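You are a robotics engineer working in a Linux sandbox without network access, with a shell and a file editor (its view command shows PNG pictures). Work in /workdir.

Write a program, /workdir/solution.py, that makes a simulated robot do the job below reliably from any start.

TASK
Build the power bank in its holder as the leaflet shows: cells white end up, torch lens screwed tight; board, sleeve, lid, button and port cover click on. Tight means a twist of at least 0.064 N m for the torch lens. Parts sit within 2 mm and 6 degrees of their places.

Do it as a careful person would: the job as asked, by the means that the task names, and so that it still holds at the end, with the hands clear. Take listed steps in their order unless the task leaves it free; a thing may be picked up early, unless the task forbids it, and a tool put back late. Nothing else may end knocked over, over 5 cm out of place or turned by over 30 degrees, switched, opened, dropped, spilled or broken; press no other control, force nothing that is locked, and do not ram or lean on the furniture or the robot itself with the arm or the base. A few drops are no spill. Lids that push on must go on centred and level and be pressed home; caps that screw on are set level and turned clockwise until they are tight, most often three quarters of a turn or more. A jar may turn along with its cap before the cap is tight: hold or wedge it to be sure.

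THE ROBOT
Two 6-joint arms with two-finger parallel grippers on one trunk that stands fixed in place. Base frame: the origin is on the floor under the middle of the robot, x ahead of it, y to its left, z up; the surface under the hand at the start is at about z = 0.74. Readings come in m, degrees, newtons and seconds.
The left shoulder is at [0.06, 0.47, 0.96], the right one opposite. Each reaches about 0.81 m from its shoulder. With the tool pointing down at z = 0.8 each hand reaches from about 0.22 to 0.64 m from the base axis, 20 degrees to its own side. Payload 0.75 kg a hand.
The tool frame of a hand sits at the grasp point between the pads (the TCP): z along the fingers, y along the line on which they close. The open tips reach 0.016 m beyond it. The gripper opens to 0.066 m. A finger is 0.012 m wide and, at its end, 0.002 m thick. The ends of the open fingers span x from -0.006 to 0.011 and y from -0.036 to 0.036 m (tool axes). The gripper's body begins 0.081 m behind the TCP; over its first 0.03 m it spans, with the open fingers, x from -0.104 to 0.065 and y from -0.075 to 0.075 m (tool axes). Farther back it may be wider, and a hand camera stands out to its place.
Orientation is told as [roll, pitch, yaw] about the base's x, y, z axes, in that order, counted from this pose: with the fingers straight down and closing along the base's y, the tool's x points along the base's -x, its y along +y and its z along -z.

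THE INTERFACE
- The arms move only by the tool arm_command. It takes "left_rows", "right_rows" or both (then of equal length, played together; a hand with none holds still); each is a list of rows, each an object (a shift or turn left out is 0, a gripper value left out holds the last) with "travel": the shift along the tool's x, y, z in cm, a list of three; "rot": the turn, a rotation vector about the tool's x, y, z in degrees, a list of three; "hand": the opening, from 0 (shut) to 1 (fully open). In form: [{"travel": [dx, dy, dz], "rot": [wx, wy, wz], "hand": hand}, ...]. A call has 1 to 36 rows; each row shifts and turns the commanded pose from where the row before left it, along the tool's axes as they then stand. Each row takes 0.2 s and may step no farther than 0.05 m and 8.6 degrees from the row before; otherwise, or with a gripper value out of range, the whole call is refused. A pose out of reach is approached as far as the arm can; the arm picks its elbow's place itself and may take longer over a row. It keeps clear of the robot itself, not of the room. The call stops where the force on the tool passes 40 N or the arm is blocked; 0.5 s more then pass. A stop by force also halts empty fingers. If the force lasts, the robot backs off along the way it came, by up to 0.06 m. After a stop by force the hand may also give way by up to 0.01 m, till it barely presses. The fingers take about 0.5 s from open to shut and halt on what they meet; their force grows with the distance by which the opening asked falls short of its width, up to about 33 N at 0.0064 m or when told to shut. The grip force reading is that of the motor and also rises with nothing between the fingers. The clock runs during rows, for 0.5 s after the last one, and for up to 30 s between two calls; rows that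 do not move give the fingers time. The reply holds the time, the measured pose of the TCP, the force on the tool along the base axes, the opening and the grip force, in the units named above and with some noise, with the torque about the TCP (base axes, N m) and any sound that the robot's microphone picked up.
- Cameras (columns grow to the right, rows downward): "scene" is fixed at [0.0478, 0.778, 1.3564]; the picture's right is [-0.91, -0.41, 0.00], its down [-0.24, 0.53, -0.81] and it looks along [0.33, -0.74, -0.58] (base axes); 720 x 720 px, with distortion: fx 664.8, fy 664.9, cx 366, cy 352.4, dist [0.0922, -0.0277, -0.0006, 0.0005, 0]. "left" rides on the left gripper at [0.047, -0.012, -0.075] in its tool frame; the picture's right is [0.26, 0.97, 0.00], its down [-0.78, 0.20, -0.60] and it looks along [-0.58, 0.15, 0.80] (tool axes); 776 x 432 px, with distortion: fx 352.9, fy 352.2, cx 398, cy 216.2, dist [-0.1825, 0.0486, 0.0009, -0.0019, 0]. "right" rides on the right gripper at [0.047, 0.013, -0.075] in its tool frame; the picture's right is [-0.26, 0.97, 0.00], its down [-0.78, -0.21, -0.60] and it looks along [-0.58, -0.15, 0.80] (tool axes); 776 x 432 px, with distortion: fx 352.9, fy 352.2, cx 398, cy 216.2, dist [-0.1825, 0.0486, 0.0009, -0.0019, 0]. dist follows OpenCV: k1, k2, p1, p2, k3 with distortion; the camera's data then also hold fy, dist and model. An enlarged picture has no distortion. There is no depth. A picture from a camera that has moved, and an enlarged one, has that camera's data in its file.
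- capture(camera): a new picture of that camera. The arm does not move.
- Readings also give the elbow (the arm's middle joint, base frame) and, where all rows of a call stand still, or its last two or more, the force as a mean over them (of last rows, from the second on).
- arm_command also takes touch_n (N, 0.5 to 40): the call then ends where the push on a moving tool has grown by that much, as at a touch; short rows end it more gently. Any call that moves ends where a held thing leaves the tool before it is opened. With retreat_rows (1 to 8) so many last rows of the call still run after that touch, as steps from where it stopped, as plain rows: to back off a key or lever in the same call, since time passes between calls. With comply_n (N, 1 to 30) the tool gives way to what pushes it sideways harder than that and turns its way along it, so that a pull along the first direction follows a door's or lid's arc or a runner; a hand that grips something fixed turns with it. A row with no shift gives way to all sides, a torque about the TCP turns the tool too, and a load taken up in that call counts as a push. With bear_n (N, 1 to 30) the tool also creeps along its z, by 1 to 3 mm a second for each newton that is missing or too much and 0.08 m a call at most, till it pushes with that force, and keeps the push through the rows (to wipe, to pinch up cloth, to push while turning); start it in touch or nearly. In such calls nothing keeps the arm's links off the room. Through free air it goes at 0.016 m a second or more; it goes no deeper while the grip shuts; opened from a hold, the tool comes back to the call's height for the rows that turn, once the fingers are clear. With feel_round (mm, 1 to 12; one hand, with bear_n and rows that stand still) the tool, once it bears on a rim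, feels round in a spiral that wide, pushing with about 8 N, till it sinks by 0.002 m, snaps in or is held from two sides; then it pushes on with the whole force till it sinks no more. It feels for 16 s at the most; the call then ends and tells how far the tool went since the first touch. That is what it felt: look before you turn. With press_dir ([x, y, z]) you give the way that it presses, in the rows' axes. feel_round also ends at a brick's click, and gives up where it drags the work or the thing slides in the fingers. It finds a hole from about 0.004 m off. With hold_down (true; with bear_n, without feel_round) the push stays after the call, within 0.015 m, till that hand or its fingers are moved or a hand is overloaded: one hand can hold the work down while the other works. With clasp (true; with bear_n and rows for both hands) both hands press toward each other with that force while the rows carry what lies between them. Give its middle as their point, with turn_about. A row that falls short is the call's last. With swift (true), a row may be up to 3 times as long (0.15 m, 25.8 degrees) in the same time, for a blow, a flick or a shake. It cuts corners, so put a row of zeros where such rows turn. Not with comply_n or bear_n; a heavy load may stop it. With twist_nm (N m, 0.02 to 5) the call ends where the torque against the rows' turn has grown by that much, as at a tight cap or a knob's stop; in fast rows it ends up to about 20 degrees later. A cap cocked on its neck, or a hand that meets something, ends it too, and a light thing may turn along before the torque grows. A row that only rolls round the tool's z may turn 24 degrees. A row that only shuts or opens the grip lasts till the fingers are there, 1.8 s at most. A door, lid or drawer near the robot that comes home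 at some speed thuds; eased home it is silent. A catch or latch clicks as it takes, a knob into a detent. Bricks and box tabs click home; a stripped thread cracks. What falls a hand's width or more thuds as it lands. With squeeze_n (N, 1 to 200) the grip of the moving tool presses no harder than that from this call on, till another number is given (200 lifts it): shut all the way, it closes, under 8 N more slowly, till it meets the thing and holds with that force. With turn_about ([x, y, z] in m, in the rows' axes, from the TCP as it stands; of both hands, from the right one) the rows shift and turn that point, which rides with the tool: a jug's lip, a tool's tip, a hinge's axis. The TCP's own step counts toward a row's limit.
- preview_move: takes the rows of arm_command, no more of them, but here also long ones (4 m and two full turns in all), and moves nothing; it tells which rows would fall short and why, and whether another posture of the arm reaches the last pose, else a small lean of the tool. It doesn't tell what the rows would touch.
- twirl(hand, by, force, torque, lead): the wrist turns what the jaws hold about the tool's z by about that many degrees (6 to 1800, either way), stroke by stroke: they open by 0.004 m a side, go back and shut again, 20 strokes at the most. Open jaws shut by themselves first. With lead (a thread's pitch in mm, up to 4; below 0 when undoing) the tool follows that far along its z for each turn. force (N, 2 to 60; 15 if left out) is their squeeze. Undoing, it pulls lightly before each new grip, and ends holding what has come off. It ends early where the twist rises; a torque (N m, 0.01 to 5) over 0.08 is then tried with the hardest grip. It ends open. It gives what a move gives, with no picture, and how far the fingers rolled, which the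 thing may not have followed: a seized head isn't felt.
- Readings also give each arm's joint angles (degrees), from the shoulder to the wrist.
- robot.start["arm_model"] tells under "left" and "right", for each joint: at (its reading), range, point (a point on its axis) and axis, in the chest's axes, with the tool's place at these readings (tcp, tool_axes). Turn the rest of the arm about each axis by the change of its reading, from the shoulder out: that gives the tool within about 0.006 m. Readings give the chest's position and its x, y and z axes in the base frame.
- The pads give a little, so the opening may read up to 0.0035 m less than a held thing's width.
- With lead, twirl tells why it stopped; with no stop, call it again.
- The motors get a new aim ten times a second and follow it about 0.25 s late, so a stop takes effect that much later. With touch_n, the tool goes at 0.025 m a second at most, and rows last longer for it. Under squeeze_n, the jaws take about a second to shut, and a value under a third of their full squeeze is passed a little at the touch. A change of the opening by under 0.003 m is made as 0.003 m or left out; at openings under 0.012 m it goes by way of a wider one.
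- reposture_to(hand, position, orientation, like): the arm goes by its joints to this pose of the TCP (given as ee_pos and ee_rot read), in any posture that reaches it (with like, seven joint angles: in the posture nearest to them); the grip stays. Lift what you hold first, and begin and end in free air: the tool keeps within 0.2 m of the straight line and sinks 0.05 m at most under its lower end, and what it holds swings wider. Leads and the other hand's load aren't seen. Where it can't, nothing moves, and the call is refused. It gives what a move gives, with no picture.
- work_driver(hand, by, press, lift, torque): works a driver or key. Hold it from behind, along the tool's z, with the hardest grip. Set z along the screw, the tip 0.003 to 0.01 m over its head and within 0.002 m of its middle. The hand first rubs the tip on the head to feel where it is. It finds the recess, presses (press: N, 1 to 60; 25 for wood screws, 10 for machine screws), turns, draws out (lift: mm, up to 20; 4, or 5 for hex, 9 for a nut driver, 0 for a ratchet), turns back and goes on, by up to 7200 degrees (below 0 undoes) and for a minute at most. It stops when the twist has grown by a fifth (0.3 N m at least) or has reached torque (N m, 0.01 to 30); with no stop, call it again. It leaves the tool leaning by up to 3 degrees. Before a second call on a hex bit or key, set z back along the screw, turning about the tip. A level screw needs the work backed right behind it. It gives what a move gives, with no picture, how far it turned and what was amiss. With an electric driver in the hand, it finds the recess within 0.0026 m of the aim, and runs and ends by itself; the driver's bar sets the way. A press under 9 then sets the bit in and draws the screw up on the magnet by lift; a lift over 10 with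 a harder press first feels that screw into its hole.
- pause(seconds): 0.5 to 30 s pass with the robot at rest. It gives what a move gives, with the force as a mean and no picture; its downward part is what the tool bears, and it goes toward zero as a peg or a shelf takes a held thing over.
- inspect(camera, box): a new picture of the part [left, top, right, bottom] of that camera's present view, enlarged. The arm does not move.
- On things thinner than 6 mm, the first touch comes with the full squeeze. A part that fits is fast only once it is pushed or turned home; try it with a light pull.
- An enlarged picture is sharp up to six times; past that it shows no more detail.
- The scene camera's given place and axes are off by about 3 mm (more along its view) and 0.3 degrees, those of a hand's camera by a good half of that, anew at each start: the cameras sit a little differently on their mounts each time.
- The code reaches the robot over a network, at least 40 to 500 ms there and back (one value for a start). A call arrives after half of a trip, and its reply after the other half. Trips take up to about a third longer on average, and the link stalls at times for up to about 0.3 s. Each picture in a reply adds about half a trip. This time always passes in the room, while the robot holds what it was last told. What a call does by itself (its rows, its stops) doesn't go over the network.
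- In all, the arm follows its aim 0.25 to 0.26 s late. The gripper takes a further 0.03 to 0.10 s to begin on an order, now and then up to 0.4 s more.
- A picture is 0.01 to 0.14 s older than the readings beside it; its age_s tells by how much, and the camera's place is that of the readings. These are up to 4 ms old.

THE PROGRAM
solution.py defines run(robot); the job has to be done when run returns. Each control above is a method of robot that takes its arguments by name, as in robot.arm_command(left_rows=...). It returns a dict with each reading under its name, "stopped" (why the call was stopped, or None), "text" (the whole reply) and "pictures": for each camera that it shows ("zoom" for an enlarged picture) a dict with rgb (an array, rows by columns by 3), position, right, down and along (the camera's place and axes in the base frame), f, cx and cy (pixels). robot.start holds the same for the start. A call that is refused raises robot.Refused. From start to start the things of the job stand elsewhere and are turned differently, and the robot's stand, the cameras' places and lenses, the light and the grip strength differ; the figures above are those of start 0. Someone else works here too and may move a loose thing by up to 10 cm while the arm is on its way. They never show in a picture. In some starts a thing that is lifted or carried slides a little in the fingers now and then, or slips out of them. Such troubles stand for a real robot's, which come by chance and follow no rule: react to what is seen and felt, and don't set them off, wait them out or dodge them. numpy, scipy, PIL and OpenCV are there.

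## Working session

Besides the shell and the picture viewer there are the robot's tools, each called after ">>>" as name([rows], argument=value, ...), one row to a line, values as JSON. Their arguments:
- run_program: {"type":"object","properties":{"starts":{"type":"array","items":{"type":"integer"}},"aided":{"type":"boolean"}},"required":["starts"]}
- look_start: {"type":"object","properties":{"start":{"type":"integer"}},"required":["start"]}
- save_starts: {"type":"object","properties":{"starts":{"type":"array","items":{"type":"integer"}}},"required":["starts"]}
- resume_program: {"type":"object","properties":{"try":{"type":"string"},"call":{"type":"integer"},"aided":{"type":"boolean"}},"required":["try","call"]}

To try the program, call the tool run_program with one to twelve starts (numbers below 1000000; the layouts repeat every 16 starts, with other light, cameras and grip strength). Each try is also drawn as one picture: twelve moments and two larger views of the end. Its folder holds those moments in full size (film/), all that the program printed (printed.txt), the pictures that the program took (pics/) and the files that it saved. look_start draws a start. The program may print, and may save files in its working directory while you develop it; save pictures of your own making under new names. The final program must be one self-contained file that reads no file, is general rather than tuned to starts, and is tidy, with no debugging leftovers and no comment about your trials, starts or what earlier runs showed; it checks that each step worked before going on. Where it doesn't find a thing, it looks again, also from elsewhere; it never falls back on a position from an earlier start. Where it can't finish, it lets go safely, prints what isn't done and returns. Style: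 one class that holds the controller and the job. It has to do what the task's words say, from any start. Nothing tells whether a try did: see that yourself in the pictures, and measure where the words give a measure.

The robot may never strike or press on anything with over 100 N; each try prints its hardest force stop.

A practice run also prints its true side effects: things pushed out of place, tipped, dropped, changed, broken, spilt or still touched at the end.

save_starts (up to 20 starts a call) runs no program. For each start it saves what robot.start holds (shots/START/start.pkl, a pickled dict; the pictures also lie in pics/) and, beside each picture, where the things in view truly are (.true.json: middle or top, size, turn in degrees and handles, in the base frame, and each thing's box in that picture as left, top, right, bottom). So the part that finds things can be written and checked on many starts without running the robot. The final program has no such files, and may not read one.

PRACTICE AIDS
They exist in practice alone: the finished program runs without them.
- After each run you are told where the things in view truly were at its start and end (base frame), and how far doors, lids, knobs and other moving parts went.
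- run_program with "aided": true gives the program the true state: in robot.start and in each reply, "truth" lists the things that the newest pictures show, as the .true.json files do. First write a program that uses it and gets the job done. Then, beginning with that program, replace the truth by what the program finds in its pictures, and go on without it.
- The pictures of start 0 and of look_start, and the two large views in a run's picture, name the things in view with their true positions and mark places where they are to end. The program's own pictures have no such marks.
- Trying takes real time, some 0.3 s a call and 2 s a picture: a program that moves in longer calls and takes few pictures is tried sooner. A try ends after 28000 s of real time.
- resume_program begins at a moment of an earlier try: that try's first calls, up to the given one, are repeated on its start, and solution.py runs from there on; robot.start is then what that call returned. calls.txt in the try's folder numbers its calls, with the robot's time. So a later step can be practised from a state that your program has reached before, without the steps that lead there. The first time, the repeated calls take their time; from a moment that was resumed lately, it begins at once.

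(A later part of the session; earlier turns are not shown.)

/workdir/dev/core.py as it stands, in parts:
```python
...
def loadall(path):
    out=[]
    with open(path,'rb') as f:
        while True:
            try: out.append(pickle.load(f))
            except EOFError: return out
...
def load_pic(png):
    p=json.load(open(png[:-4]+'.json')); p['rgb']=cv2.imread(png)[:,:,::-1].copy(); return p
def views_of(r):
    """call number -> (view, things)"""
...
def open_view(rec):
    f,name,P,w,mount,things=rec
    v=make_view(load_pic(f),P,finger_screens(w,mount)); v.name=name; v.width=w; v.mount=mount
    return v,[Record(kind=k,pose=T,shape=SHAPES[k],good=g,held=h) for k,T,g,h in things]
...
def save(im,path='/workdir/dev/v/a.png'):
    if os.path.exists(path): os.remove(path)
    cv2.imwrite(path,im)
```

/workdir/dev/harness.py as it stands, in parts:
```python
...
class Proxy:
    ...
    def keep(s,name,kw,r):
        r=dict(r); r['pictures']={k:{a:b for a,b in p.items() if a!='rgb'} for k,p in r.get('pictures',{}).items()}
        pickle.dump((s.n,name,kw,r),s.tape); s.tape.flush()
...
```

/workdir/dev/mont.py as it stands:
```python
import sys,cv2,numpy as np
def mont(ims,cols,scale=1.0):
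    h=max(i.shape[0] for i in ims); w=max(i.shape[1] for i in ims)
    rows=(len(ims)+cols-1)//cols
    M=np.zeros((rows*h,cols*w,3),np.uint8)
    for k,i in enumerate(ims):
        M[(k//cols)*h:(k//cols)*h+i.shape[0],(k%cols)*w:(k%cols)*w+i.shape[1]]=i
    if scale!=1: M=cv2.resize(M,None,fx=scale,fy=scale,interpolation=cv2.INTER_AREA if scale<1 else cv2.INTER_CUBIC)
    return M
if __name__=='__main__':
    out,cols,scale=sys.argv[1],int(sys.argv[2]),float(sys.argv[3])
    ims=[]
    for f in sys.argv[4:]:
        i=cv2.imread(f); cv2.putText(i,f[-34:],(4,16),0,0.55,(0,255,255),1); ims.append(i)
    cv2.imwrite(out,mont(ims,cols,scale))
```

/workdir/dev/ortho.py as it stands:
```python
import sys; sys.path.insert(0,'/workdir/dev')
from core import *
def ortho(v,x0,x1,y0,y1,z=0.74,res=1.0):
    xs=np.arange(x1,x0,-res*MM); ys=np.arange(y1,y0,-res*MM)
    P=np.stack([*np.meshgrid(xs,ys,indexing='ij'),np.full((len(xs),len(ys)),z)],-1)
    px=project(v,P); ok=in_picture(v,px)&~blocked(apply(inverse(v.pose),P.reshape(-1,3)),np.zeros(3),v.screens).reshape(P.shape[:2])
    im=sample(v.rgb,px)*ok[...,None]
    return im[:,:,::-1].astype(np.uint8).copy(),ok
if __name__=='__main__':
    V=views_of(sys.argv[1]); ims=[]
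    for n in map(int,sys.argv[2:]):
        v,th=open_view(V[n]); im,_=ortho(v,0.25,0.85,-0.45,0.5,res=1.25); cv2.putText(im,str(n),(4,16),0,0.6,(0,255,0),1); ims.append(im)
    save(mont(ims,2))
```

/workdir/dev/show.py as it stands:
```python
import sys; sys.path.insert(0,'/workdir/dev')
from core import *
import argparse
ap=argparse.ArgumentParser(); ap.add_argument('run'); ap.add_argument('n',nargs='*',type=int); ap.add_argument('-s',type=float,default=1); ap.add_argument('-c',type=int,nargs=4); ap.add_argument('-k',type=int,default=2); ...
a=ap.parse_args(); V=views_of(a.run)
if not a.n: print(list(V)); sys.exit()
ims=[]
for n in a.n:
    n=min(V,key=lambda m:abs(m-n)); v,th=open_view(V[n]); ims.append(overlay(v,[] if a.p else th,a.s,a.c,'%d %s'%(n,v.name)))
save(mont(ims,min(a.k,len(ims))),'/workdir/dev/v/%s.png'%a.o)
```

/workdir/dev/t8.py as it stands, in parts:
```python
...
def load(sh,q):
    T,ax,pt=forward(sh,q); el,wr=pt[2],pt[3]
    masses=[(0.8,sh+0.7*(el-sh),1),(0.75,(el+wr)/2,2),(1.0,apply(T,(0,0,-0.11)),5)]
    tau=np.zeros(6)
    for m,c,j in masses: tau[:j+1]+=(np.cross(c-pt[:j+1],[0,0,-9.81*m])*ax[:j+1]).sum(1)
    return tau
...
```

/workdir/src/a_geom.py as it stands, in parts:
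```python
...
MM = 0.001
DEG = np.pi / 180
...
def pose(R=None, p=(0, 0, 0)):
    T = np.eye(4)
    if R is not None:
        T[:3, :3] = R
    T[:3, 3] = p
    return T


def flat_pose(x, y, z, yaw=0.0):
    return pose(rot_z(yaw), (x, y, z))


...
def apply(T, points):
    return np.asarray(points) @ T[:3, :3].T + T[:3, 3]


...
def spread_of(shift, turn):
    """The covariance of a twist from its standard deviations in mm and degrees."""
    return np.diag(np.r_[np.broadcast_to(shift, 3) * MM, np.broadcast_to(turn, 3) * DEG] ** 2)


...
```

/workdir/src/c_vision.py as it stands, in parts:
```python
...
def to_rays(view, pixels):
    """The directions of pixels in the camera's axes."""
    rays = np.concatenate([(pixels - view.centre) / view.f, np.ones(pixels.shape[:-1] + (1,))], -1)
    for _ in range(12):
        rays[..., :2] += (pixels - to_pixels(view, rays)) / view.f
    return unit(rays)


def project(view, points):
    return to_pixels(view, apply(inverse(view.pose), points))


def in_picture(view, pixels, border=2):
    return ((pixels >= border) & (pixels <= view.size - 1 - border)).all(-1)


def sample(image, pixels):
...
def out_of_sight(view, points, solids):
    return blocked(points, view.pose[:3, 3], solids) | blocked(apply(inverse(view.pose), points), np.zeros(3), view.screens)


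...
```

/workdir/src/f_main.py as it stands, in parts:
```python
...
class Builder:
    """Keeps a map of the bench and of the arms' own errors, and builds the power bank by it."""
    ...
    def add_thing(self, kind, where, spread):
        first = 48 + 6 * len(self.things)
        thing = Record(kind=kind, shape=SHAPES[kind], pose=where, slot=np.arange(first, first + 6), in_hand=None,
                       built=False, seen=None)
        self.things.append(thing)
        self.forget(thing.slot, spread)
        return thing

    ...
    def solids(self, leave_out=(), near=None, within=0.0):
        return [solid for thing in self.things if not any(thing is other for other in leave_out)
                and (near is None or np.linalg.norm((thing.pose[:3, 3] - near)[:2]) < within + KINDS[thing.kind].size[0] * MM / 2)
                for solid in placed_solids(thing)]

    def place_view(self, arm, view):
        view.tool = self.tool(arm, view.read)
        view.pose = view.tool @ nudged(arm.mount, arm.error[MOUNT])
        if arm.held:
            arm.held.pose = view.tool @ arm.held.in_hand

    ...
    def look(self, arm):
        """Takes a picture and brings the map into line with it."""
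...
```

>>> run_program(starts=[16,18,19,20,21,23,24,26,27,29], aided=true)

```text
start 16: the program ran to its end; ended at 56 s after 32 calls; force stops 0; side effects: none; picture: runs/019_start16/film.png
truly, at the start (base frame, m): blue contact plate middle [0.34, -0.058, 0.752], turned -89.0 degrees; deep cell frame middle [0.35, 0.19, 0.752], turned -177.0 degrees; round cell middle [0.535, 0.416, 0.776], turned -88.0 degrees; round cell middle [0.536, 0.38, 0.776], turned -88.0 degrees; round cell middle [0.537, 0.344, 0.776], turned -88.0 degrees; round cell middle [0.538, 0.308, 0.776], turned -88.0 degrees; round cell middle [0.55, 0.151, 0.772], turned 78.0 degrees; round cell middle [0.347, 0.423, 0.772], turned -90.0 degrees; round cell middle [0.356, 0.298, 0.772], turned 173.0 degrees; round cell middle [0.499, 0.343, 0.776], turned -88.0 degrees; round cell middle [0.5, 0.307, 0.776], turned -88.0 degrees; round cell middle [0.378, 0.129, 0.772], turned 15.0 degrees; shallow cell frame middle [0.323, -0.335, 0.746], turned -71.0 degrees; red contact plate middle [0.428, -0.056, 0.756], turned -89.0 degrees; charger board middle [0.516, -0.054, 0.754], turned -89.0 degrees; power bank sleeve middle [0.536, -0.285, 0.781], turned 13.0 degrees
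truly, at the end (base frame, m): blue contact plate middle [0.34, -0.058, 0.752], turned -89.0 degrees; deep cell frame middle [0.35, 0.19, 0.752], turned -177.0 degrees; round cell middle [0.535, 0.416, 0.776], turned -88.0 degrees; round cell middle [0.536, 0.38, 0.776], turned -88.0 degrees; round cell middle [0.537, 0.344, 0.776], turned -88.0 degrees; round cell middle [0.538, 0.308, 0.776], turned -88.0 degrees; round cell middle [0.55, 0.151, 0.772], turned 78.0 degrees; round cell middle [0.347, 0.423, 0.772], turned -90.0 degrees; round cell middle [0.356, 0.298, 0.772], turned 173.0 degrees; round cell middle [0.499, 0.343, 0.776], turned -88.0 degrees; round cell middle [0.5, 0.307, 0.776], turned -88.0 degrees; round cell middle [0.378, 0.129, 0.772], turned 15.0 degrees; shallow cell frame middle [0.323, -0.335, 0.746], turned -71.0 degrees; red contact plate middle [0.428, -0.056, 0.756], turned -89.0 degrees; charger board middle [0.516, -0.054, 0.754], turned -89.0 degrees; power bank sleeve middle [0.536, -0.285, 0.781], turned 13.0 degrees

start 18: the program ran to its end; ended at 45 s after 32 calls; force stops 0; side effects: none; picture: runs/019_start18/film.png
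truly, at the start (base frame, m): blue contact plate middle [0.3, -0.075, 0.752], turned -90.0 degrees; deep cell frame middle [0.345, 0.075, 0.752], turned -75.0 degrees; round cell middle [0.441, 0.39, 0.776], turned -87.0 degrees; round cell middle [0.443, 0.354, 0.776], turned -87.0 degrees; round cell middle [0.445, 0.318, 0.776], turned -87.0 degrees; round cell middle [0.447, 0.282, 0.776], turned -87.0 degrees; round cell middle [0.499, 0.211, 0.772], turned 57.0 degrees; round cell middle [0.278, 0.304, 0.772], turned 49.0 degrees; round cell middle [0.405, 0.352, 0.776], turned -87.0 degrees; round cell middle [0.407, 0.316, 0.776], turned -87.0 degrees; round cell middle [0.409, 0.28, 0.776], turned -87.0 degrees; round cell middle [0.359, 0.185, 0.772], turned -136.0 degrees; shallow cell frame middle [0.337, -0.236, 0.746], turned 96.0 degrees; red contact plate middle [0.388, -0.075, 0.756], turned -90.0 degrees; charger board middle [0.486, -0.133, 0.752], turned -62.0 degrees; power bank sleeve middle [0.552, -0.269, 0.781], turned -87.0 degrees
truly, at the end (base frame, m): blue contact plate middle [0.3, -0.075, 0.752], turned -90.0 degrees; deep cell frame middle [0.345, 0.075, 0.752], turned -75.0 degrees; round cell middle [0.441, 0.39, 0.776], turned -87.0 degrees; round cell middle [0.443, 0.354, 0.776], turned -87.0 degrees; round cell middle [0.445, 0.318, 0.776], turned -87.0 degrees; round cell middle [0.447, 0.282, 0.776], turned -87.0 degrees; round cell middle [0.499, 0.211, 0.772], turned 57.0 degrees; round cell middle [0.278, 0.304, 0.772], turned 49.0 degrees; round cell middle [0.405, 0.352, 0.776], turned -87.0 degrees; round cell middle [0.407, 0.316, 0.776], turned -87.0 degrees; round cell middle [0.409, 0.28, 0.776], turned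 -87.0 degrees; round cell middle [0.359, 0.185, 0.772], turned -136.0 degrees; shallow cell frame middle [0.337, -0.236, 0.746], turned 96.0 degrees; red contact plate middle [0.388, -0.075, 0.756], turned -90.0 degrees; charger board middle [0.486, -0.133, 0.752], turned -62.0 degrees; power bank sleeve middle [0.552, -0.269, 0.781], turned -87.0 degrees

start 19: the program ran to its end; ended at 51 s after 32 calls; force stops 0; side effects: none; picture: runs/019_start19/film.png
truly, at the start (base frame, m): blue contact plate middle [0.335, -0.127, 0.752], turned -83.0 degrees; deep cell frame middle [0.363, 0.258, 0.752], turned -174.0 degrees; round cell middle [0.485, 0.394, 0.772], turned 17.0 degrees; round cell middle [0.507, 0.291, 0.776], turned -90.0 degrees; round cell middle [0.507, 0.255, 0.776], turned -90.0 degrees; round cell middle [0.507, 0.219, 0.776], turned -90.0 degrees; round cell middle [0.543, 0.14, 0.772], turned 117.0 degrees; round cell middle [0.469, 0.327, 0.776], turned -90.0 degrees; round cell middle [0.469, 0.291, 0.776], turned -90.0 degrees; round cell middle [0.469, 0.255, 0.776], turned -90.0 degrees; round cell middle [0.469, 0.219, 0.776], turned -90.0 degrees; round cell middle [0.396, 0.066, 0.772], turned 110.0 degrees; shallow cell frame middle [0.348, -0.319, 0.746], turned 114.0 degrees; red contact plate middle [0.422, -0.116, 0.756], turned -83.0 degrees; charger board middle [0.486, -0.129, 0.752], turned 109.0 degrees; power bank sleeve middle [0.628, -0.261, 0.781], turned -90.0 degrees
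truly, at the end (base frame, m): blue contact plate middle [0.335, -0.127, 0.752], turned -83.0 degrees; deep cell frame middle [0.363, 0.258, 0.752], turned -174.0 degrees; round cell middle [0.485, 0.394, 0.772], turned 17.0 degrees; round cell middle [0.507, 0.291, 0.776], turned -90.0 degrees; round cell middle [0.507, 0.255, 0.776], turned -90.0 degrees; round cell middle [0.507, 0.219, 0.776], turned -90.0 degrees; round cell middle [0.543, 0.14, 0.772], turned 117.0 degrees; round cell middle [0.469, 0.327, 0.776], turned -90.0 degrees; round cell middle [0.469, 0.291, 0.776], turned -90.0 degrees; round cell middle [0.469, 0.255, 0.776], turned -90.0 degrees; round cell middle [0.469, 0.219, 0.776], turned -90.0 degrees; round cell middle [0.396, 0.066, 0.772], turned 110.0 degrees; shallow cell frame middle [0.348, -0.319, 0.746], turned 114.0 degrees; red contact plate middle [0.422, -0.116, 0.756], turned -83.0 degrees; charger board middle [0.486, -0.129, 0.752], turned 109.0 degrees; power bank sleeve middle [0.628, -0.261, 0.781], turned -90.0 degrees

start 20: the program ran to its end; ended at 49 s after 32 calls; force stops 0; side effects: none; picture: runs/019_start20/film.png
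truly, at the start (base frame, m): blue contact plate middle [0.377, -0.16, 0.752], turned -89.0 degrees; deep cell frame middle [0.424, -0.013, 0.752], turned 133.0 degrees; round cell middle [0.579, 0.263, 0.776], turned -91.0 degrees; round cell middle [0.579, 0.227, 0.776], turned -91.0 degrees; round cell middle [0.578, 0.191, 0.776], turned -91.0 degrees; round cell middle [0.578, 0.155, 0.776], turned -91.0 degrees; round cell middle [0.599, 0.055, 0.772], turned -38.0 degrees; round cell middle [0.393, 0.201, 0.772], turned -138.0 degrees; round cell middle [0.363, 0.247, 0.772], turned -24.0 degrees; round cell middle [0.54, 0.191, 0.776], turned -91.0 degrees; round cell middle [0.54, 0.155, 0.776], turned -91.0 degrees; round cell middle [0.469, 0.124, 0.772], turned 18.0 degrees; shallow cell frame middle [0.408, -0.366, 0.746], turned 68.0 degrees; red contact plate middle [0.465, -0.159, 0.756], turned -89.0 degrees; charger board middle [0.711, -0.322, 0.747], turned 72.0 degrees; power bank sleeve middle [0.574, -0.345, 0.781], turned -95.0 degrees
truly, at the end (base frame, m): blue contact plate middle [0.377, -0.16, 0.752], turned -89.0 degrees; deep cell frame middle [0.424, -0.013, 0.752], turned 133.0 degrees; round cell middle [0.579, 0.263, 0.776], turned -91.0 degrees; round cell middle [0.579, 0.227, 0.776], turned -91.0 degrees; round cell middle [0.578, 0.191, 0.776], turned -91.0 degrees; round cell middle [0.578, 0.155, 0.776], turned -91.0 degrees; round cell middle [0.599, 0.055, 0.772], turned -38.0 degrees; round cell middle [0.393, 0.201, 0.772], turned -138.0 degrees; round cell middle [0.363, 0.247, 0.772], turned -24.0 degrees; round cell middle [0.54, 0.191, 0.776], turned -91.0 degrees; round cell middle [0.54, 0.155, 0.776],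 turned -91.0 degrees; round cell middle [0.469, 0.124, 0.772], turned 18.0 degrees; shallow cell frame middle [0.408, -0.366, 0.746], turned 68.0 degrees; red contact plate middle [0.465, -0.159, 0.756], turned -89.0 degrees; charger board middle [0.711, -0.322, 0.747], turned 72.0 degrees; power bank sleeve middle [0.574, -0.345, 0.781], turned -95.0 degrees

start 21: the program ran to its end; ended at 49 s after 32 calls; force stops 0; side effects: none; picture: runs/019_start21/film.png
truly, at the start (base frame, m): blue contact plate middle [0.38, -0.025, 0.752], turned -93.0 degrees; deep cell frame middle [0.435, 0.125, 0.752], turned -90.0 degrees; round cell middle [0.56, 0.421, 0.776], turned -88.0 degrees; round cell middle [0.561, 0.385, 0.776], turned -88.0 degrees; round cell middle [0.562, 0.349, 0.776], turned -88.0 degrees; round cell middle [0.611, 0.321, 0.772], turned -161.0 degrees; round cell middle [0.601, 0.208, 0.772], turned -85.0 degrees; round cell middle [0.464, 0.314, 0.772], turned -121.0 degrees; round cell middle [0.36, 0.28, 0.772], turned -112.0 degrees; round cell middle [0.524, 0.348, 0.776], turned -88.0 degrees; round cell middle [0.525, 0.312, 0.776], turned -88.0 degrees; round cell middle [0.442, 0.229, 0.772], turned 80.0 degrees; shallow cell frame middle [0.408, -0.186, 0.746], turned -120.0 degrees; red contact plate middle [0.468, -0.03, 0.756], turned -93.0 degrees; charger board middle [0.59, 0.11, 0.747], turned 84.0 degrees; power bank sleeve middle [0.679, -0.2, 0.781], turned -161.0 degrees
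truly, at the end (base frame, m): blue contact plate middle [0.38, -0.025, 0.752], turned -93.0 degrees; deep cell frame middle [0.435, 0.125, 0.752], turned -90.0 degrees; round cell middle [0.56, 0.421, 0.776], turned -88.0 degrees; round cell middle [0.561, 0.385, 0.776], turned -88.0 degrees; round cell middle [0.562, 0.349, 0.776], turned -88.0 degrees; round cell middle [0.611, 0.321, 0.772], turned -161.0 degrees; round cell middle [0.601, 0.208, 0.772], turned -85.0 degrees; round cell middle [0.464, 0.314, 0.772], turned -121.0 degrees; round cell middle [0.36, 0.28, 0.772], turned -112.0 degrees; round cell middle [0.524, 0.348, 0.776], turned -88.0 degrees; round cell middle [0.525, 0.312, 0.776], turned -88.0 degrees; round cell middle [0.442, 0.229, 0.772], turned 80.0 degrees; shallow cell frame middle [0.408, -0.186, 0.746], turned -120.0 degrees; red contact plate middle [0.468, -0.03, 0.756], turned -93.0 degrees; charger board middle [0.59, 0.11, 0.747], turned 84.0 degrees; power bank sleeve middle [0.679, -0.2, 0.781], turned -161.0 degrees

start 23: the program ran to its end; ended at 49 s after 32 calls; force stops 0; side effects: none; picture: runs/019_start23/film.png
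truly, at the start (base frame, m): blue contact plate middle [0.456, -0.14, 0.752], turned -90.0 degrees; deep cell frame middle [0.469, 0.1, 0.752], turned -29.0 degrees; round cell middle [0.607, 0.327, 0.776], turned -90.0 degrees; round cell middle [0.607, 0.291, 0.776], turned -90.0 degrees; round cell middle [0.607, 0.255, 0.776], turned -90.0 degrees; round cell middle [0.607, 0.219, 0.776], turned -90.0 degrees; round cell middle [0.659, 0.185, 0.772], turned -157.0 degrees; round cell middle [0.493, 0.254, 0.772], turned -18.0 degrees; round cell middle [0.569, 0.291, 0.776], turned -90.0 degrees; round cell middle [0.569, 0.255, 0.776], turned -90.0 degrees; round cell middle [0.569, 0.219, 0.776], turned -90.0 degrees; round cell middle [0.569, 0.183, 0.776], turned -90.0 degrees; shallow cell frame middle [0.452, -0.376, 0.746], turned 133.0 degrees; red contact plate middle [0.544, -0.14, 0.756], turned -90.0 degrees; charger board middle [0.632, -0.14, 0.754], turned -90.0 degrees; power bank sleeve middle [0.579, -0.298, 0.781], turned 176.0 degrees
truly, at the end (base frame, m): blue contact plate middle [0.456, -0.14, 0.752], turned -90.0 degrees; deep cell frame middle [0.469, 0.1, 0.752], turned -29.0 degrees; round cell middle [0.607, 0.327, 0.776], turned -90.0 degrees; round cell middle [0.607, 0.291, 0.776], turned -90.0 degrees; round cell middle [0.607, 0.255, 0.776], turned -90.0 degrees; round cell middle [0.607, 0.219, 0.776], turned -90.0 degrees; round cell middle [0.659, 0.185, 0.772], turned -157.0 degrees; round cell middle [0.493, 0.254, 0.772], turned -18.0 degrees; round cell middle [0.569, 0.291, 0.776], turned -90.0 degrees; round cell middle [0.569, 0.255, 0.776], turned -90.0 degrees; round cell middle [0.569, 0.219, 0.776],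 turned -90.0 degrees; round cell middle [0.569, 0.183, 0.776], turned -90.0 degrees; shallow cell frame middle [0.452, -0.376, 0.746], turned 133.0 degrees; red contact plate middle [0.544, -0.14, 0.756], turned -90.0 degrees; charger board middle [0.632, -0.14, 0.754], turned -90.0 degrees; power bank sleeve middle [0.579, -0.298, 0.781], turned 176.0 degrees

start 24: the program ran to its end; ended at 52 s after 33 calls; force stops 0; side effects: none; picture: runs/019_start24/film.png
truly, at the start (base frame, m): blue contact plate middle [0.34, -0.206, 0.752], turned -90.0 degrees; deep cell frame middle [0.386, -0.053, 0.752], turned -120.0 degrees; round cell middle [0.572, 0.223, 0.772], turned -5.0 degrees; round cell middle [0.471, 0.164, 0.776], turned -89.0 degrees; round cell middle [0.472, 0.128, 0.776], turned -89.0 degrees; round cell middle [0.472, 0.092, 0.776], turned -89.0 degrees; round cell middle [0.547, 0.092, 0.772], turned 13.0 degrees; round cell middle [0.304, 0.239, 0.772], turned 127.0 degrees; round cell middle [0.404, 0.164, 0.772], turned -21.0 degrees; round cell middle [0.434, 0.127, 0.776], turned -89.0 degrees; round cell middle [0.434, 0.091, 0.776], turned -89.0 degrees; round cell middle [0.435, 0.055, 0.776], turned -89.0 degrees; shallow cell frame middle [0.329, -0.371, 0.746], turned 61.0 degrees; red contact plate middle [0.428, -0.207, 0.756], turned -90.0 degrees; charger board middle [0.516, -0.207, 0.754], turned -90.0 degrees; power bank sleeve middle [0.619, -0.44, 0.781], turned 61.0 degrees
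truly, at the end (base frame, m): blue contact plate middle [0.34, -0.206, 0.752], turned -90.0 degrees; deep cell frame middle [0.386, -0.053, 0.752], turned -120.0 degrees; round cell middle [0.572, 0.223, 0.772], turned -5.0 degrees; round cell middle [0.471, 0.164, 0.776], turned -89.0 degrees; round cell middle [0.472, 0.128, 0.776], turned -89.0 degrees; round cell middle [0.472, 0.092, 0.776], turned -89.0 degrees; round cell middle [0.547, 0.092, 0.772], turned 13.0 degrees; round cell middle [0.304, 0.239, 0.772], turned 127.0 degrees; round cell middle [0.404, 0.164, 0.772], turned -21.0 degrees; round cell middle [0.434, 0.127, 0.776], turned -89.0 degrees; round cell middle [0.434, 0.091, 0.776], turned -89.0 degrees; round cell middle [0.435, 0.055, 0.776], turned -89.0 degrees; shallow cell frame middle [0.329, -0.371, 0.746], turned 61.0 degrees; red contact plate middle [0.428, -0.207, 0.756], turned -90.0 degrees; charger board middle [0.516, -0.207, 0.754], turned -90.0 degrees; power bank sleeve middle [0.619, -0.44, 0.781], turned 61.0 degrees

start 26: the program ran to its end; ended at 50 s after 32 calls; force stops 0; side effects: none; picture: runs/019_start26/film.png
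truly, at the start (base frame, m): blue contact plate middle [0.455, -0.047, 0.752], turned -89.0 degrees; deep cell frame middle [0.473, 0.113, 0.752], turned -102.0 degrees; round cell middle [0.647, 0.409, 0.776], turned -107.0 degrees; round cell middle [0.636, 0.374, 0.776], turned -107.0 degrees; round cell middle [0.626, 0.34, 0.776], turned -107.0 degrees; round cell middle [0.615, 0.305, 0.776], turned -107.0 degrees; round cell middle [0.632, 0.205, 0.772], turned -122.0 degrees; round cell middle [0.505, 0.386, 0.772], turned 137.0 degrees; round cell middle [0.482, 0.241, 0.772], turned 146.0 degrees; round cell middle [0.589, 0.351, 0.776], turned -107.0 degrees; round cell middle [0.579, 0.317, 0.776], turned -107.0 degrees; round cell middle [0.463, 0.198, 0.772], turned -92.0 degrees; shallow cell frame middle [0.457, -0.241, 0.746], turned 160.0 degrees; red contact plate middle [0.543, -0.046, 0.756], turned -89.0 degrees; charger board middle [0.631, -0.045, 0.754], turned -89.0 degrees; power bank sleeve middle [0.666, -0.252, 0.781], turned 15.0 degrees
truly, at the end (base frame, m): blue contact plate middle [0.455, -0.047, 0.752], turned -89.0 degrees; deep cell frame middle [0.473, 0.113, 0.752], turned -102.0 degrees; round cell middle [0.647, 0.409, 0.776], turned -107.0 degrees; round cell middle [0.636, 0.374, 0.776], turned -107.0 degrees; round cell middle [0.626, 0.34, 0.776], turned -107.0 degrees; round cell middle [0.615, 0.305, 0.776], turned -107.0 degrees; round cell middle [0.632, 0.205, 0.772], turned -122.0 degrees; round cell middle [0.505, 0.386, 0.772], turned 137.0 degrees; round cell middle [0.482, 0.241, 0.772], turned 146.0 degrees; round cell middle [0.589, 0.351, 0.776], turned -107.0 degrees; round cell middle [0.579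, 0.317, 0.776], turned -107.0 degrees; round cell middle [0.463, 0.198, 0.772], turned -92.0 degrees; shallow cell frame middle [0.457, -0.241, 0.746], turned 160.0 degrees; red contact plate middle [0.543, -0.046, 0.756], turned -89.0 degrees; charger board middle [0.631, -0.045, 0.754], turned -89.0 degrees; power bank sleeve middle [0.666, -0.252, 0.781], turned 15.0 degrees

start 27: the program ran to its end; ended at 50 s after 32 calls; force stops 0; side effects: none; picture: runs/019_start27/film.png
truly, at the start (base frame, m): blue contact plate middle [0.45, -0.025, 0.752], turned -90.0 degrees; deep cell frame middle [0.489, 0.168, 0.752], turned 115.0 degrees; round cell middle [0.645, 0.394, 0.776], turned -104.0 degrees; round cell middle [0.637, 0.359, 0.776], turned -104.0 degrees; round cell middle [0.628, 0.324, 0.776], turned -104.0 degrees; round cell middle [0.619, 0.289, 0.776], turned -104.0 degrees; round cell middle [0.61, 0.254, 0.776], turned -104.0 degrees; round cell middle [0.499, 0.491, 0.772], turned -122.0 degrees; round cell middle [0.458, 0.315, 0.772], turned -57.0 degrees; round cell middle [0.591, 0.334, 0.776], turned -104.0 degrees; round cell middle [0.582, 0.299, 0.776], turned -104.0 degrees; round cell middle [0.573, 0.264, 0.776], turned -104.0 degrees; shallow cell frame middle [0.452, -0.274, 0.746], turned -62.0 degrees; red contact plate middle [0.538, -0.025, 0.756], turned -90.0 degrees; charger board middle [0.44, -0.149, 0.747], turned -60.0 degrees; power bank sleeve middle [0.719, -0.163, 0.781], turned -177.0 degrees
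truly, at the end (base frame, m): blue contact plate middle [0.45, -0.025, 0.752], turned -90.0 degrees; deep cell frame middle [0.489, 0.168, 0.752], turned 115.0 degrees; round cell middle [0.645, 0.394, 0.776], turned -104.0 degrees; round cell middle [0.637, 0.359, 0.776], turned -104.0 degrees; round cell middle [0.628, 0.324, 0.776], turned -104.0 degrees; round cell middle [0.619, 0.289, 0.776], turned -104.0 degrees; round cell middle [0.61, 0.254, 0.776], turned -104.0 degrees; round cell middle [0.499, 0.491, 0.772], turned -122.0 degrees; round cell middle [0.458, 0.315, 0.772], turned -57.0 degrees; round cell middle [0.591, 0.334, 0.776], turned -104.0 degrees; round cell middle [0.582, 0.299, 0.776], turned -104.0 degrees; round cell middle [0.573, 0.264, 0.776], turned -104.0 degrees; shallow cell frame middle [0.452, -0.274, 0.746], turned -62.0 degrees; charger board middle [0.44, -0.149, 0.747], turned -60.0 degrees; power bank sleeve middle [0.719, -0.163, 0.781], turned -177.0 degrees; power bank lid middle [0.586, -0.219, 0.751], turned -96.0 degrees

start 29: the program ran to its end; ended at 56 s after 32 calls; force stops 0; side effects: none; picture: runs/019_start29/film.png
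truly, at the start (base frame, m): blue contact plate middle [0.278, -0.002, 0.752], turned -92.0 degrees; deep cell frame middle [0.297, 0.143, 0.752], turned 23.0 degrees; round cell middle [0.48, 0.477, 0.772], turned 162.0 degrees; round cell middle [0.457, 0.391, 0.776], turned -90.0 degrees; round cell middle [0.457, 0.355, 0.776], turned -90.0 degrees; round cell middle [0.457, 0.319, 0.776], turned -90.0 degrees; round cell middle [0.345, 0.284, 0.772], turned 148.0 degrees; round cell middle [0.263, 0.381, 0.772], turned 139.0 degrees; round cell middle [0.271, 0.321, 0.772], turned -167.0 degrees; round cell middle [0.296, 0.257, 0.772], turned 140.0 degrees; round cell middle [0.419, 0.319, 0.776], turned -90.0 degrees; round cell middle [0.419, 0.283, 0.776], turned -90.0 degrees; shallow cell frame middle [0.31, -0.151, 0.746], turned 158.0 degrees; red contact plate middle [0.366, -0.005, 0.756], turned -92.0 degrees; charger board middle [0.431, 0.007, 0.752], turned -98.0 degrees; power bank sleeve middle [0.478, -0.246, 0.781], turned -138.0 degrees
truly, at the end (base frame, m): blue contact plate middle [0.278, -0.002, 0.752], turned -92.0 degrees; deep cell frame middle [0.297, 0.143, 0.752], turned 23.0 degrees; round cell middle [0.48, 0.477, 0.772], turned 162.0 degrees; round cell middle [0.457, 0.391, 0.776], turned -90.0 degrees; round cell middle [0.457, 0.355, 0.776], turned -90.0 degrees; round cell middle [0.457, 0.319, 0.776], turned -90.0 degrees; round cell middle [0.345, 0.284, 0.772], turned 148.0 degrees; round cell middle [0.263, 0.381, 0.772], turned 139.0 degrees; round cell middle [0.271, 0.321, 0.772], turned -167.0 degrees; round cell middle [0.296, 0.257, 0.772], turned 140.0 degrees; round cell middle [0.419, 0.319, 0.776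], turned -90.0 degrees; round cell middle [0.419, 0.283, 0.776], turned -90.0 degrees; shallow cell frame middle [0.31, -0.151, 0.746], turned 158.0 degrees; red contact plate middle [0.366, -0.005, 0.756], turned -92.0 degrees; charger board middle [0.431, 0.007, 0.752], turned -98.0 degrees; power bank sleeve middle [0.478, -0.246, 0.781], turned -138.0 degrees
```

```bash
cd /workdir; python3 dev/show.py /workdir/runs/019_start21; python3 dev/show.py /workdir/runs/019_start21 4 8 12 16 19 23 27 31 -s 0.8
```

```text
[4, 6, 8, 10, 12, 14, 16, 19, 21, 23, 25, 27, 29, 31]
```

View /workdir/dev/v/a.png

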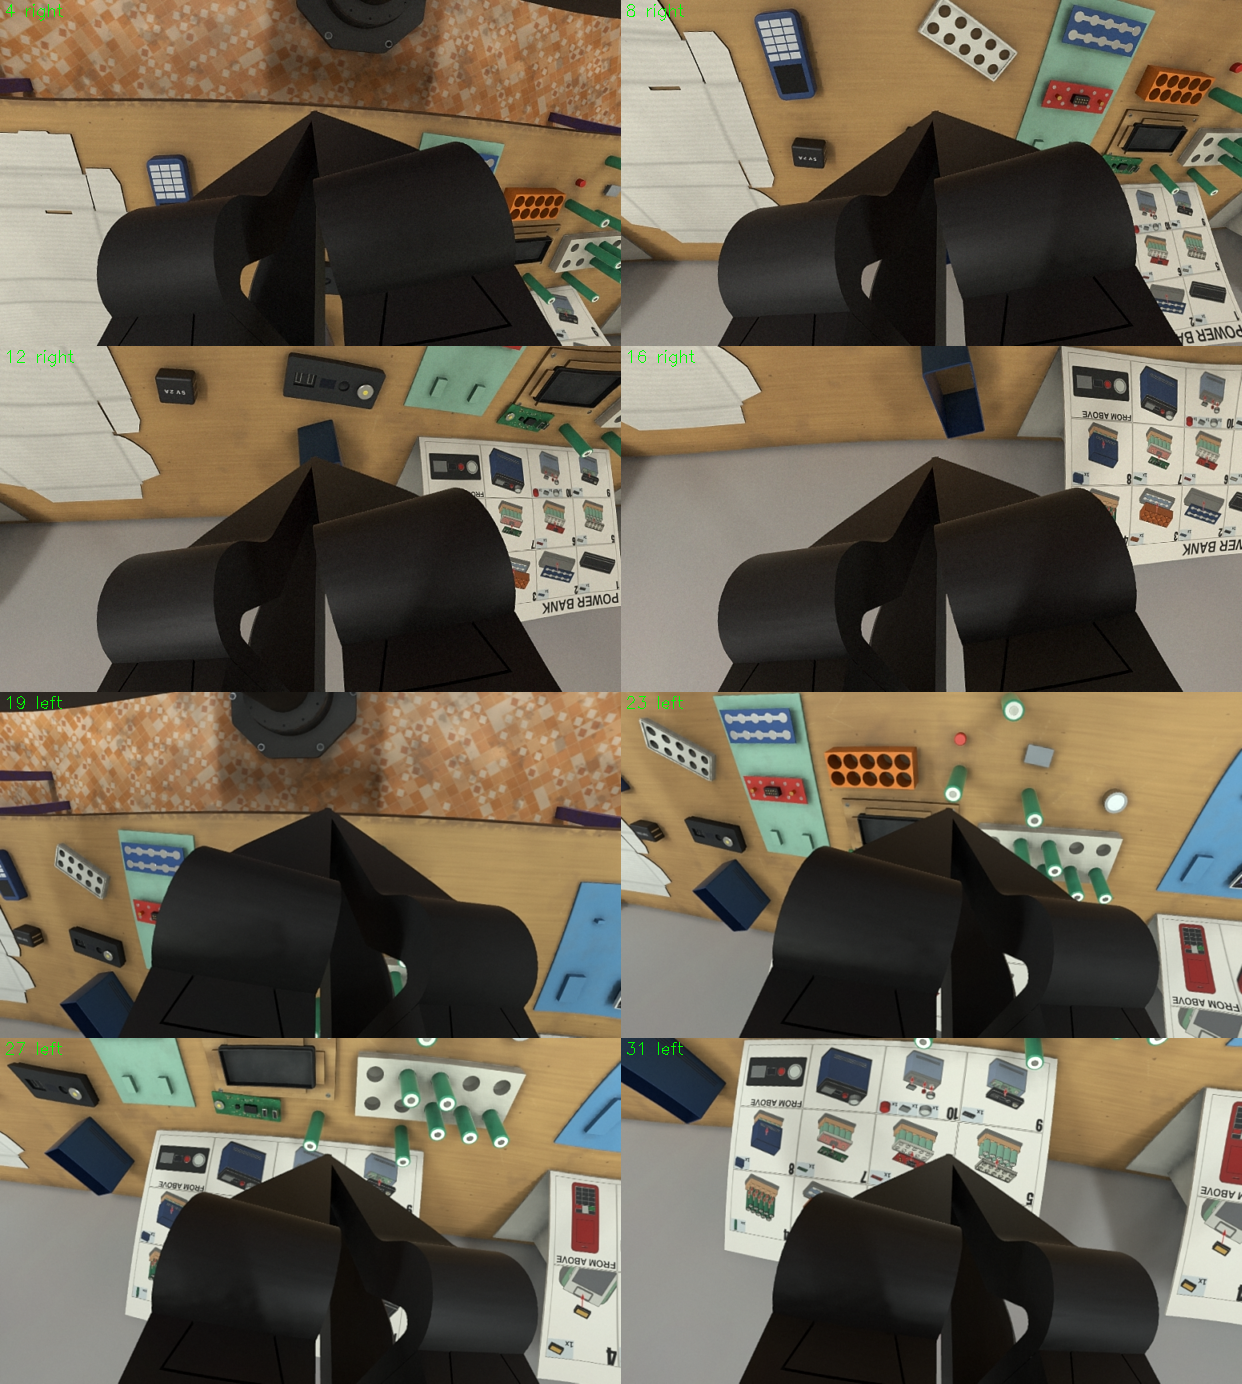

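```bash
cd /workdir; cat > dev/offline.py <<'EOF'
import sys; sys.path.insert(0,'/workdir/dev')
from core import *
NAMES={'blue contact plate':'blue','deep cell frame':'deep','round cell':'cell','shallow cell frame':'shallow','red contact plate':'red','charger board':'board','power bank sleeve':'sleeve','power bank lid':'lid'}
def truth(start):
    T=[]
    for f in glob.glob('/workdir/shots/%d/pics/*.true.json'%(start%16)):
        d=json.load(open(f)); d=d['things'] if isinstance(d,dict) and 'things' in d else d
        for t in d:
            if t['name'] in NAMES and not any(np.linalg.norm(np.array(t['centre'])-u['centre'])<0.003 for u in T): T.append(t)
    return [(NAMES[t['name']],flat_pose(*t['centre'][:2],t['foot_top_z'][0],t['yaw']*DEG)) for t in T]
class Tape:
    """plays back the pictures of a run"""
    Refused=ValueError
    def __init__(s,d):
        s.d=d; s.tape=loadall(d+'/tape.pkl'); s.start=s.tape[0][3]; s.V=views_of(d); s.n=0
    def seek(s,b,n):
        s.n=n; b.reply=[t[3] for t in s.tape if t[0]<n and t[1]!='capture'][-1]
        return [a for a in b.arms if a.name==s.V[n][1]][0]
    def capture(s,camera): return dict(pictures={camera:load_pic(s.V[s.n][0])})
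EOF
cat > dev/v1.py <<'EOF'
from offline import *
rows={}; keep={}
for d in sorted(glob.glob('/workdir/runs/019_*')):
    st=int(d.split('start')[1]); tp=Tape(d); b=Builder(tp)
    for k,T in truth(st): b.add_thing(k,T,spread_of((0.5,0.5,0.3),(0.1,0.1,0.5)) if k!='board' else spread_of(2,3))
    views=[]
    for n in list(tp.V)*2:
        arm=tp.seek(b,n); v=b.look(arm); v.arm=arm; v.n=n; views.append(v)
    views=views[14:]; tab={}
    for v in views:
        L=np.log(v.rgb[:140:3,::3].reshape(-1,3)+8); a=L[:,0]-L[:,1]; c=L[:,1]-L[:,2]
        if v.n in (8,10,12,23,25,27): tab.setdefault(v.arm.name,[]).append(L[(a>0.05)&(a<0.5)&(c>0.2)&(c<0.9)&(L[:,1]>4)])
    tab={k:np.median(np.vstack(x),0) for k,x in tab.items()}
    print(st,{k:np.exp(x).round()-8 for k,x in tab.items()})
    PT=dict(blue=[(x,0,1.3) for x in (-30,-10,10,30)],red=[(x,0,1.6) for x in(-22,22,-44,44)],deep=[(x,0,24) for x in(-31,-10,10,31)],shallow=[(x,0,9.3) for x in(-31,-10,10,31)],board=[(x,y,5.7) for x in(-25,0,25) for y in(-14,14)],sleeve=[(0,25,40),(0,-25,40),(56,0,40),(-56,0,40)],cell=[(0,0,35)],cellw=[(5.5,0,65),(-5.5,0,65),(0,5.5,65)])
    for v in views:
        b.place_view(v.arm,v)
        for t in b.things:
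            for key in (t.kind,'cellw')[:1+(t.kind=='cell')]:
                if key not in PT: continue
                P=apply(t.pose,np.array(PT[key])*MM); px=project(v,P); ok=in_picture(v,px)&~out_of_sight(v,P,b.solids([t]))&(px[:,1]<130)
                for L in np.log(sample(v.rgb,px[ok])+8)-tab[v.arm.name]: rows.setdefault(key,[]).append((L.mean(),L[0]-L[1],L[1]-L[2]))
    keep[st]=[(v.n,v.pose) for v in views],tab
pickle.dump(keep,open('/workdir/dev/v/cal19.pkl','wb'))
for k,r in rows.items(): print(k,len(r),np.percentile(r,[5,50,95],axis=0).T.round(2).tolist())
EOF
cd dev; time python3 v1.py
```

```text
16 {'right': array([157., 121.,  80.], dtype=float32), 'left': array([141., 110.,  74.], dtype=float32)}
18 {'right': array([137., 106.,  68.], dtype=float32), 'left': array([152., 117.,  76.], dtype=float32)}
19 {'right': array([155., 121.,  79.], dtype=float32), 'left': array([153., 120.,  76.], dtype=float32)}
20 {'right': array([140., 108.,  67.], dtype=float32), 'left': array([150., 124.,  84.], dtype=float32)}
21 {'right': array([155., 121.,  76.], dtype=float32), 'left': array([171., 139.,  91.], dtype=float32)}
23 {'right': array([148., 116.,  76.], dtype=float32), 'left': array([147., 113.,  73.], dtype=float32)}
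24 {}Traceback (most recent call last):
  File "/workdir/dev/v1.py", line 22, in <module>
    for L in np.log(sample(v.rgb,px[ok])+8)-tab[v.arm.name]: rows.setdefault(key,[]).append((L.mean(),L[0]-L[1],L[1]-L[2]))
                                            ~~~^^^^^^^^^^^^
KeyError: 'right'

real	0m21.627s
user	0m21.141s
sys	0m0.299s
```

```bash
cd /workdir/dev; sed -i 's/if v.n in (8,10,12,23,25,27):/if list(tp.V).index(v.n)%7 in (2,3,4):/' v1.py; time python3 v1.py | tail -12
```

```text
24 {'right': array([134., 101.,  64.], dtype=float32), 'left': array([151., 119.,  77.], dtype=float32)}
26 {'right': array([159., 114.,  72.], dtype=float32), 'left': array([165., 132.,  88.], dtype=float32)}
27 {'right': array([145., 111.,  72.], dtype=float32), 'left': array([148., 113.,  74.], dtype=float32)}
29 {'right': array([116.,  91.,  58.], dtype=float32), 'left': array([135., 105.,  68.], dtype=float32)}
blue 91 [[-0.58, -0.28, -0.08], [-0.61, -0.53, -0.42], [-0.83, -0.78, -0.68]]
shallow 69 [[0.38, 0.51, 0.64], [-0.24, -0.23, -0.22], [-0.35, -0.33, -0.32]]
cell 205 [[-0.76, -0.5, -0.19], [-0.98, -0.87, -0.66], [-0.15, -0.08, -0.02]]
red 119 [[-0.55, -0.33, -0.11], [0.25, 0.73, 0.81], [-0.32, -0.28, 0.05]]
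board 165 [[-0.67, -0.4, 0.08], [-0.93, -0.75, -0.41], [-0.23, -0.06, 0.01]]
sleeve 83 [[-1.49, -0.92, -0.55], [-0.55, -0.4, -0.07], [-0.75, -0.58, -0.24]]
cellw 578 [[0.46, 0.62, 0.7], [-0.3, -0.25, -0.22], [-0.36, -0.33, -0.3]]
deep 81 [[-0.24, -0.02, 0.14], [0.27, 0.3, 0.34], [0.19, 0.32, 0.49]]
real	0m30.505s
user	0m29.865s
sys	0m0.426s
```

```bash
cd /workdir/dev; cat > v2.py <<'EOF'
from offline import *
from ortho import ortho
keep=pickle.load(open('v/cal19.pkl','rb'))
def V(st,n):
    rec=list(views_of('/workdir/runs/019_start%d'%st)[n]); rec[2]=dict(keep[st][0])[n]; return open_view(rec)[0]
def hit(v,px,axis,val):
    r=v.pose[:3,:3]@to_rays(v,np.array([px],float))[0]; return v.pose[:3,3]+r*(val-v.pose[axis,3])/r[axis]
v=V(21,27); a=hit(v,(196,115),2,.74); print('foot',a*1000,hit(v,(529,142),2,.74)*1000,'top',hit(v,(156,344),1,a[1])*1000,hit(V(21,31),(129,265),1,a[1])*1000)
print('wall',hit(V(21,16),(300,116),2,.74)*1000,'edge',hit(V(21,4),(300,126),2,.74)*1000)
ims=[]
for st,n,z in((21,27,.74),(21,27,.762),(21,25,.762),(29,23,.762)):
    v=V(st,n); im=ortho(v,0.45-0.1*(st==29),0.65-0.1*(st==29),0.03,0.48,z,0.6)[0]; ims.append(im)
save(mont(ims,2))
EOF
python3 v2.py
```

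```text
foot [644.04 -64.94 740.  ] [644.4  361.42 740.  ] top [ 795.33  -64.94 1002.8 ] [ 795.51  -64.94 1005.02]
wall [ 839.92 -340.68  740.  ] edge [ 315.68 -303.91  740.  ]
```

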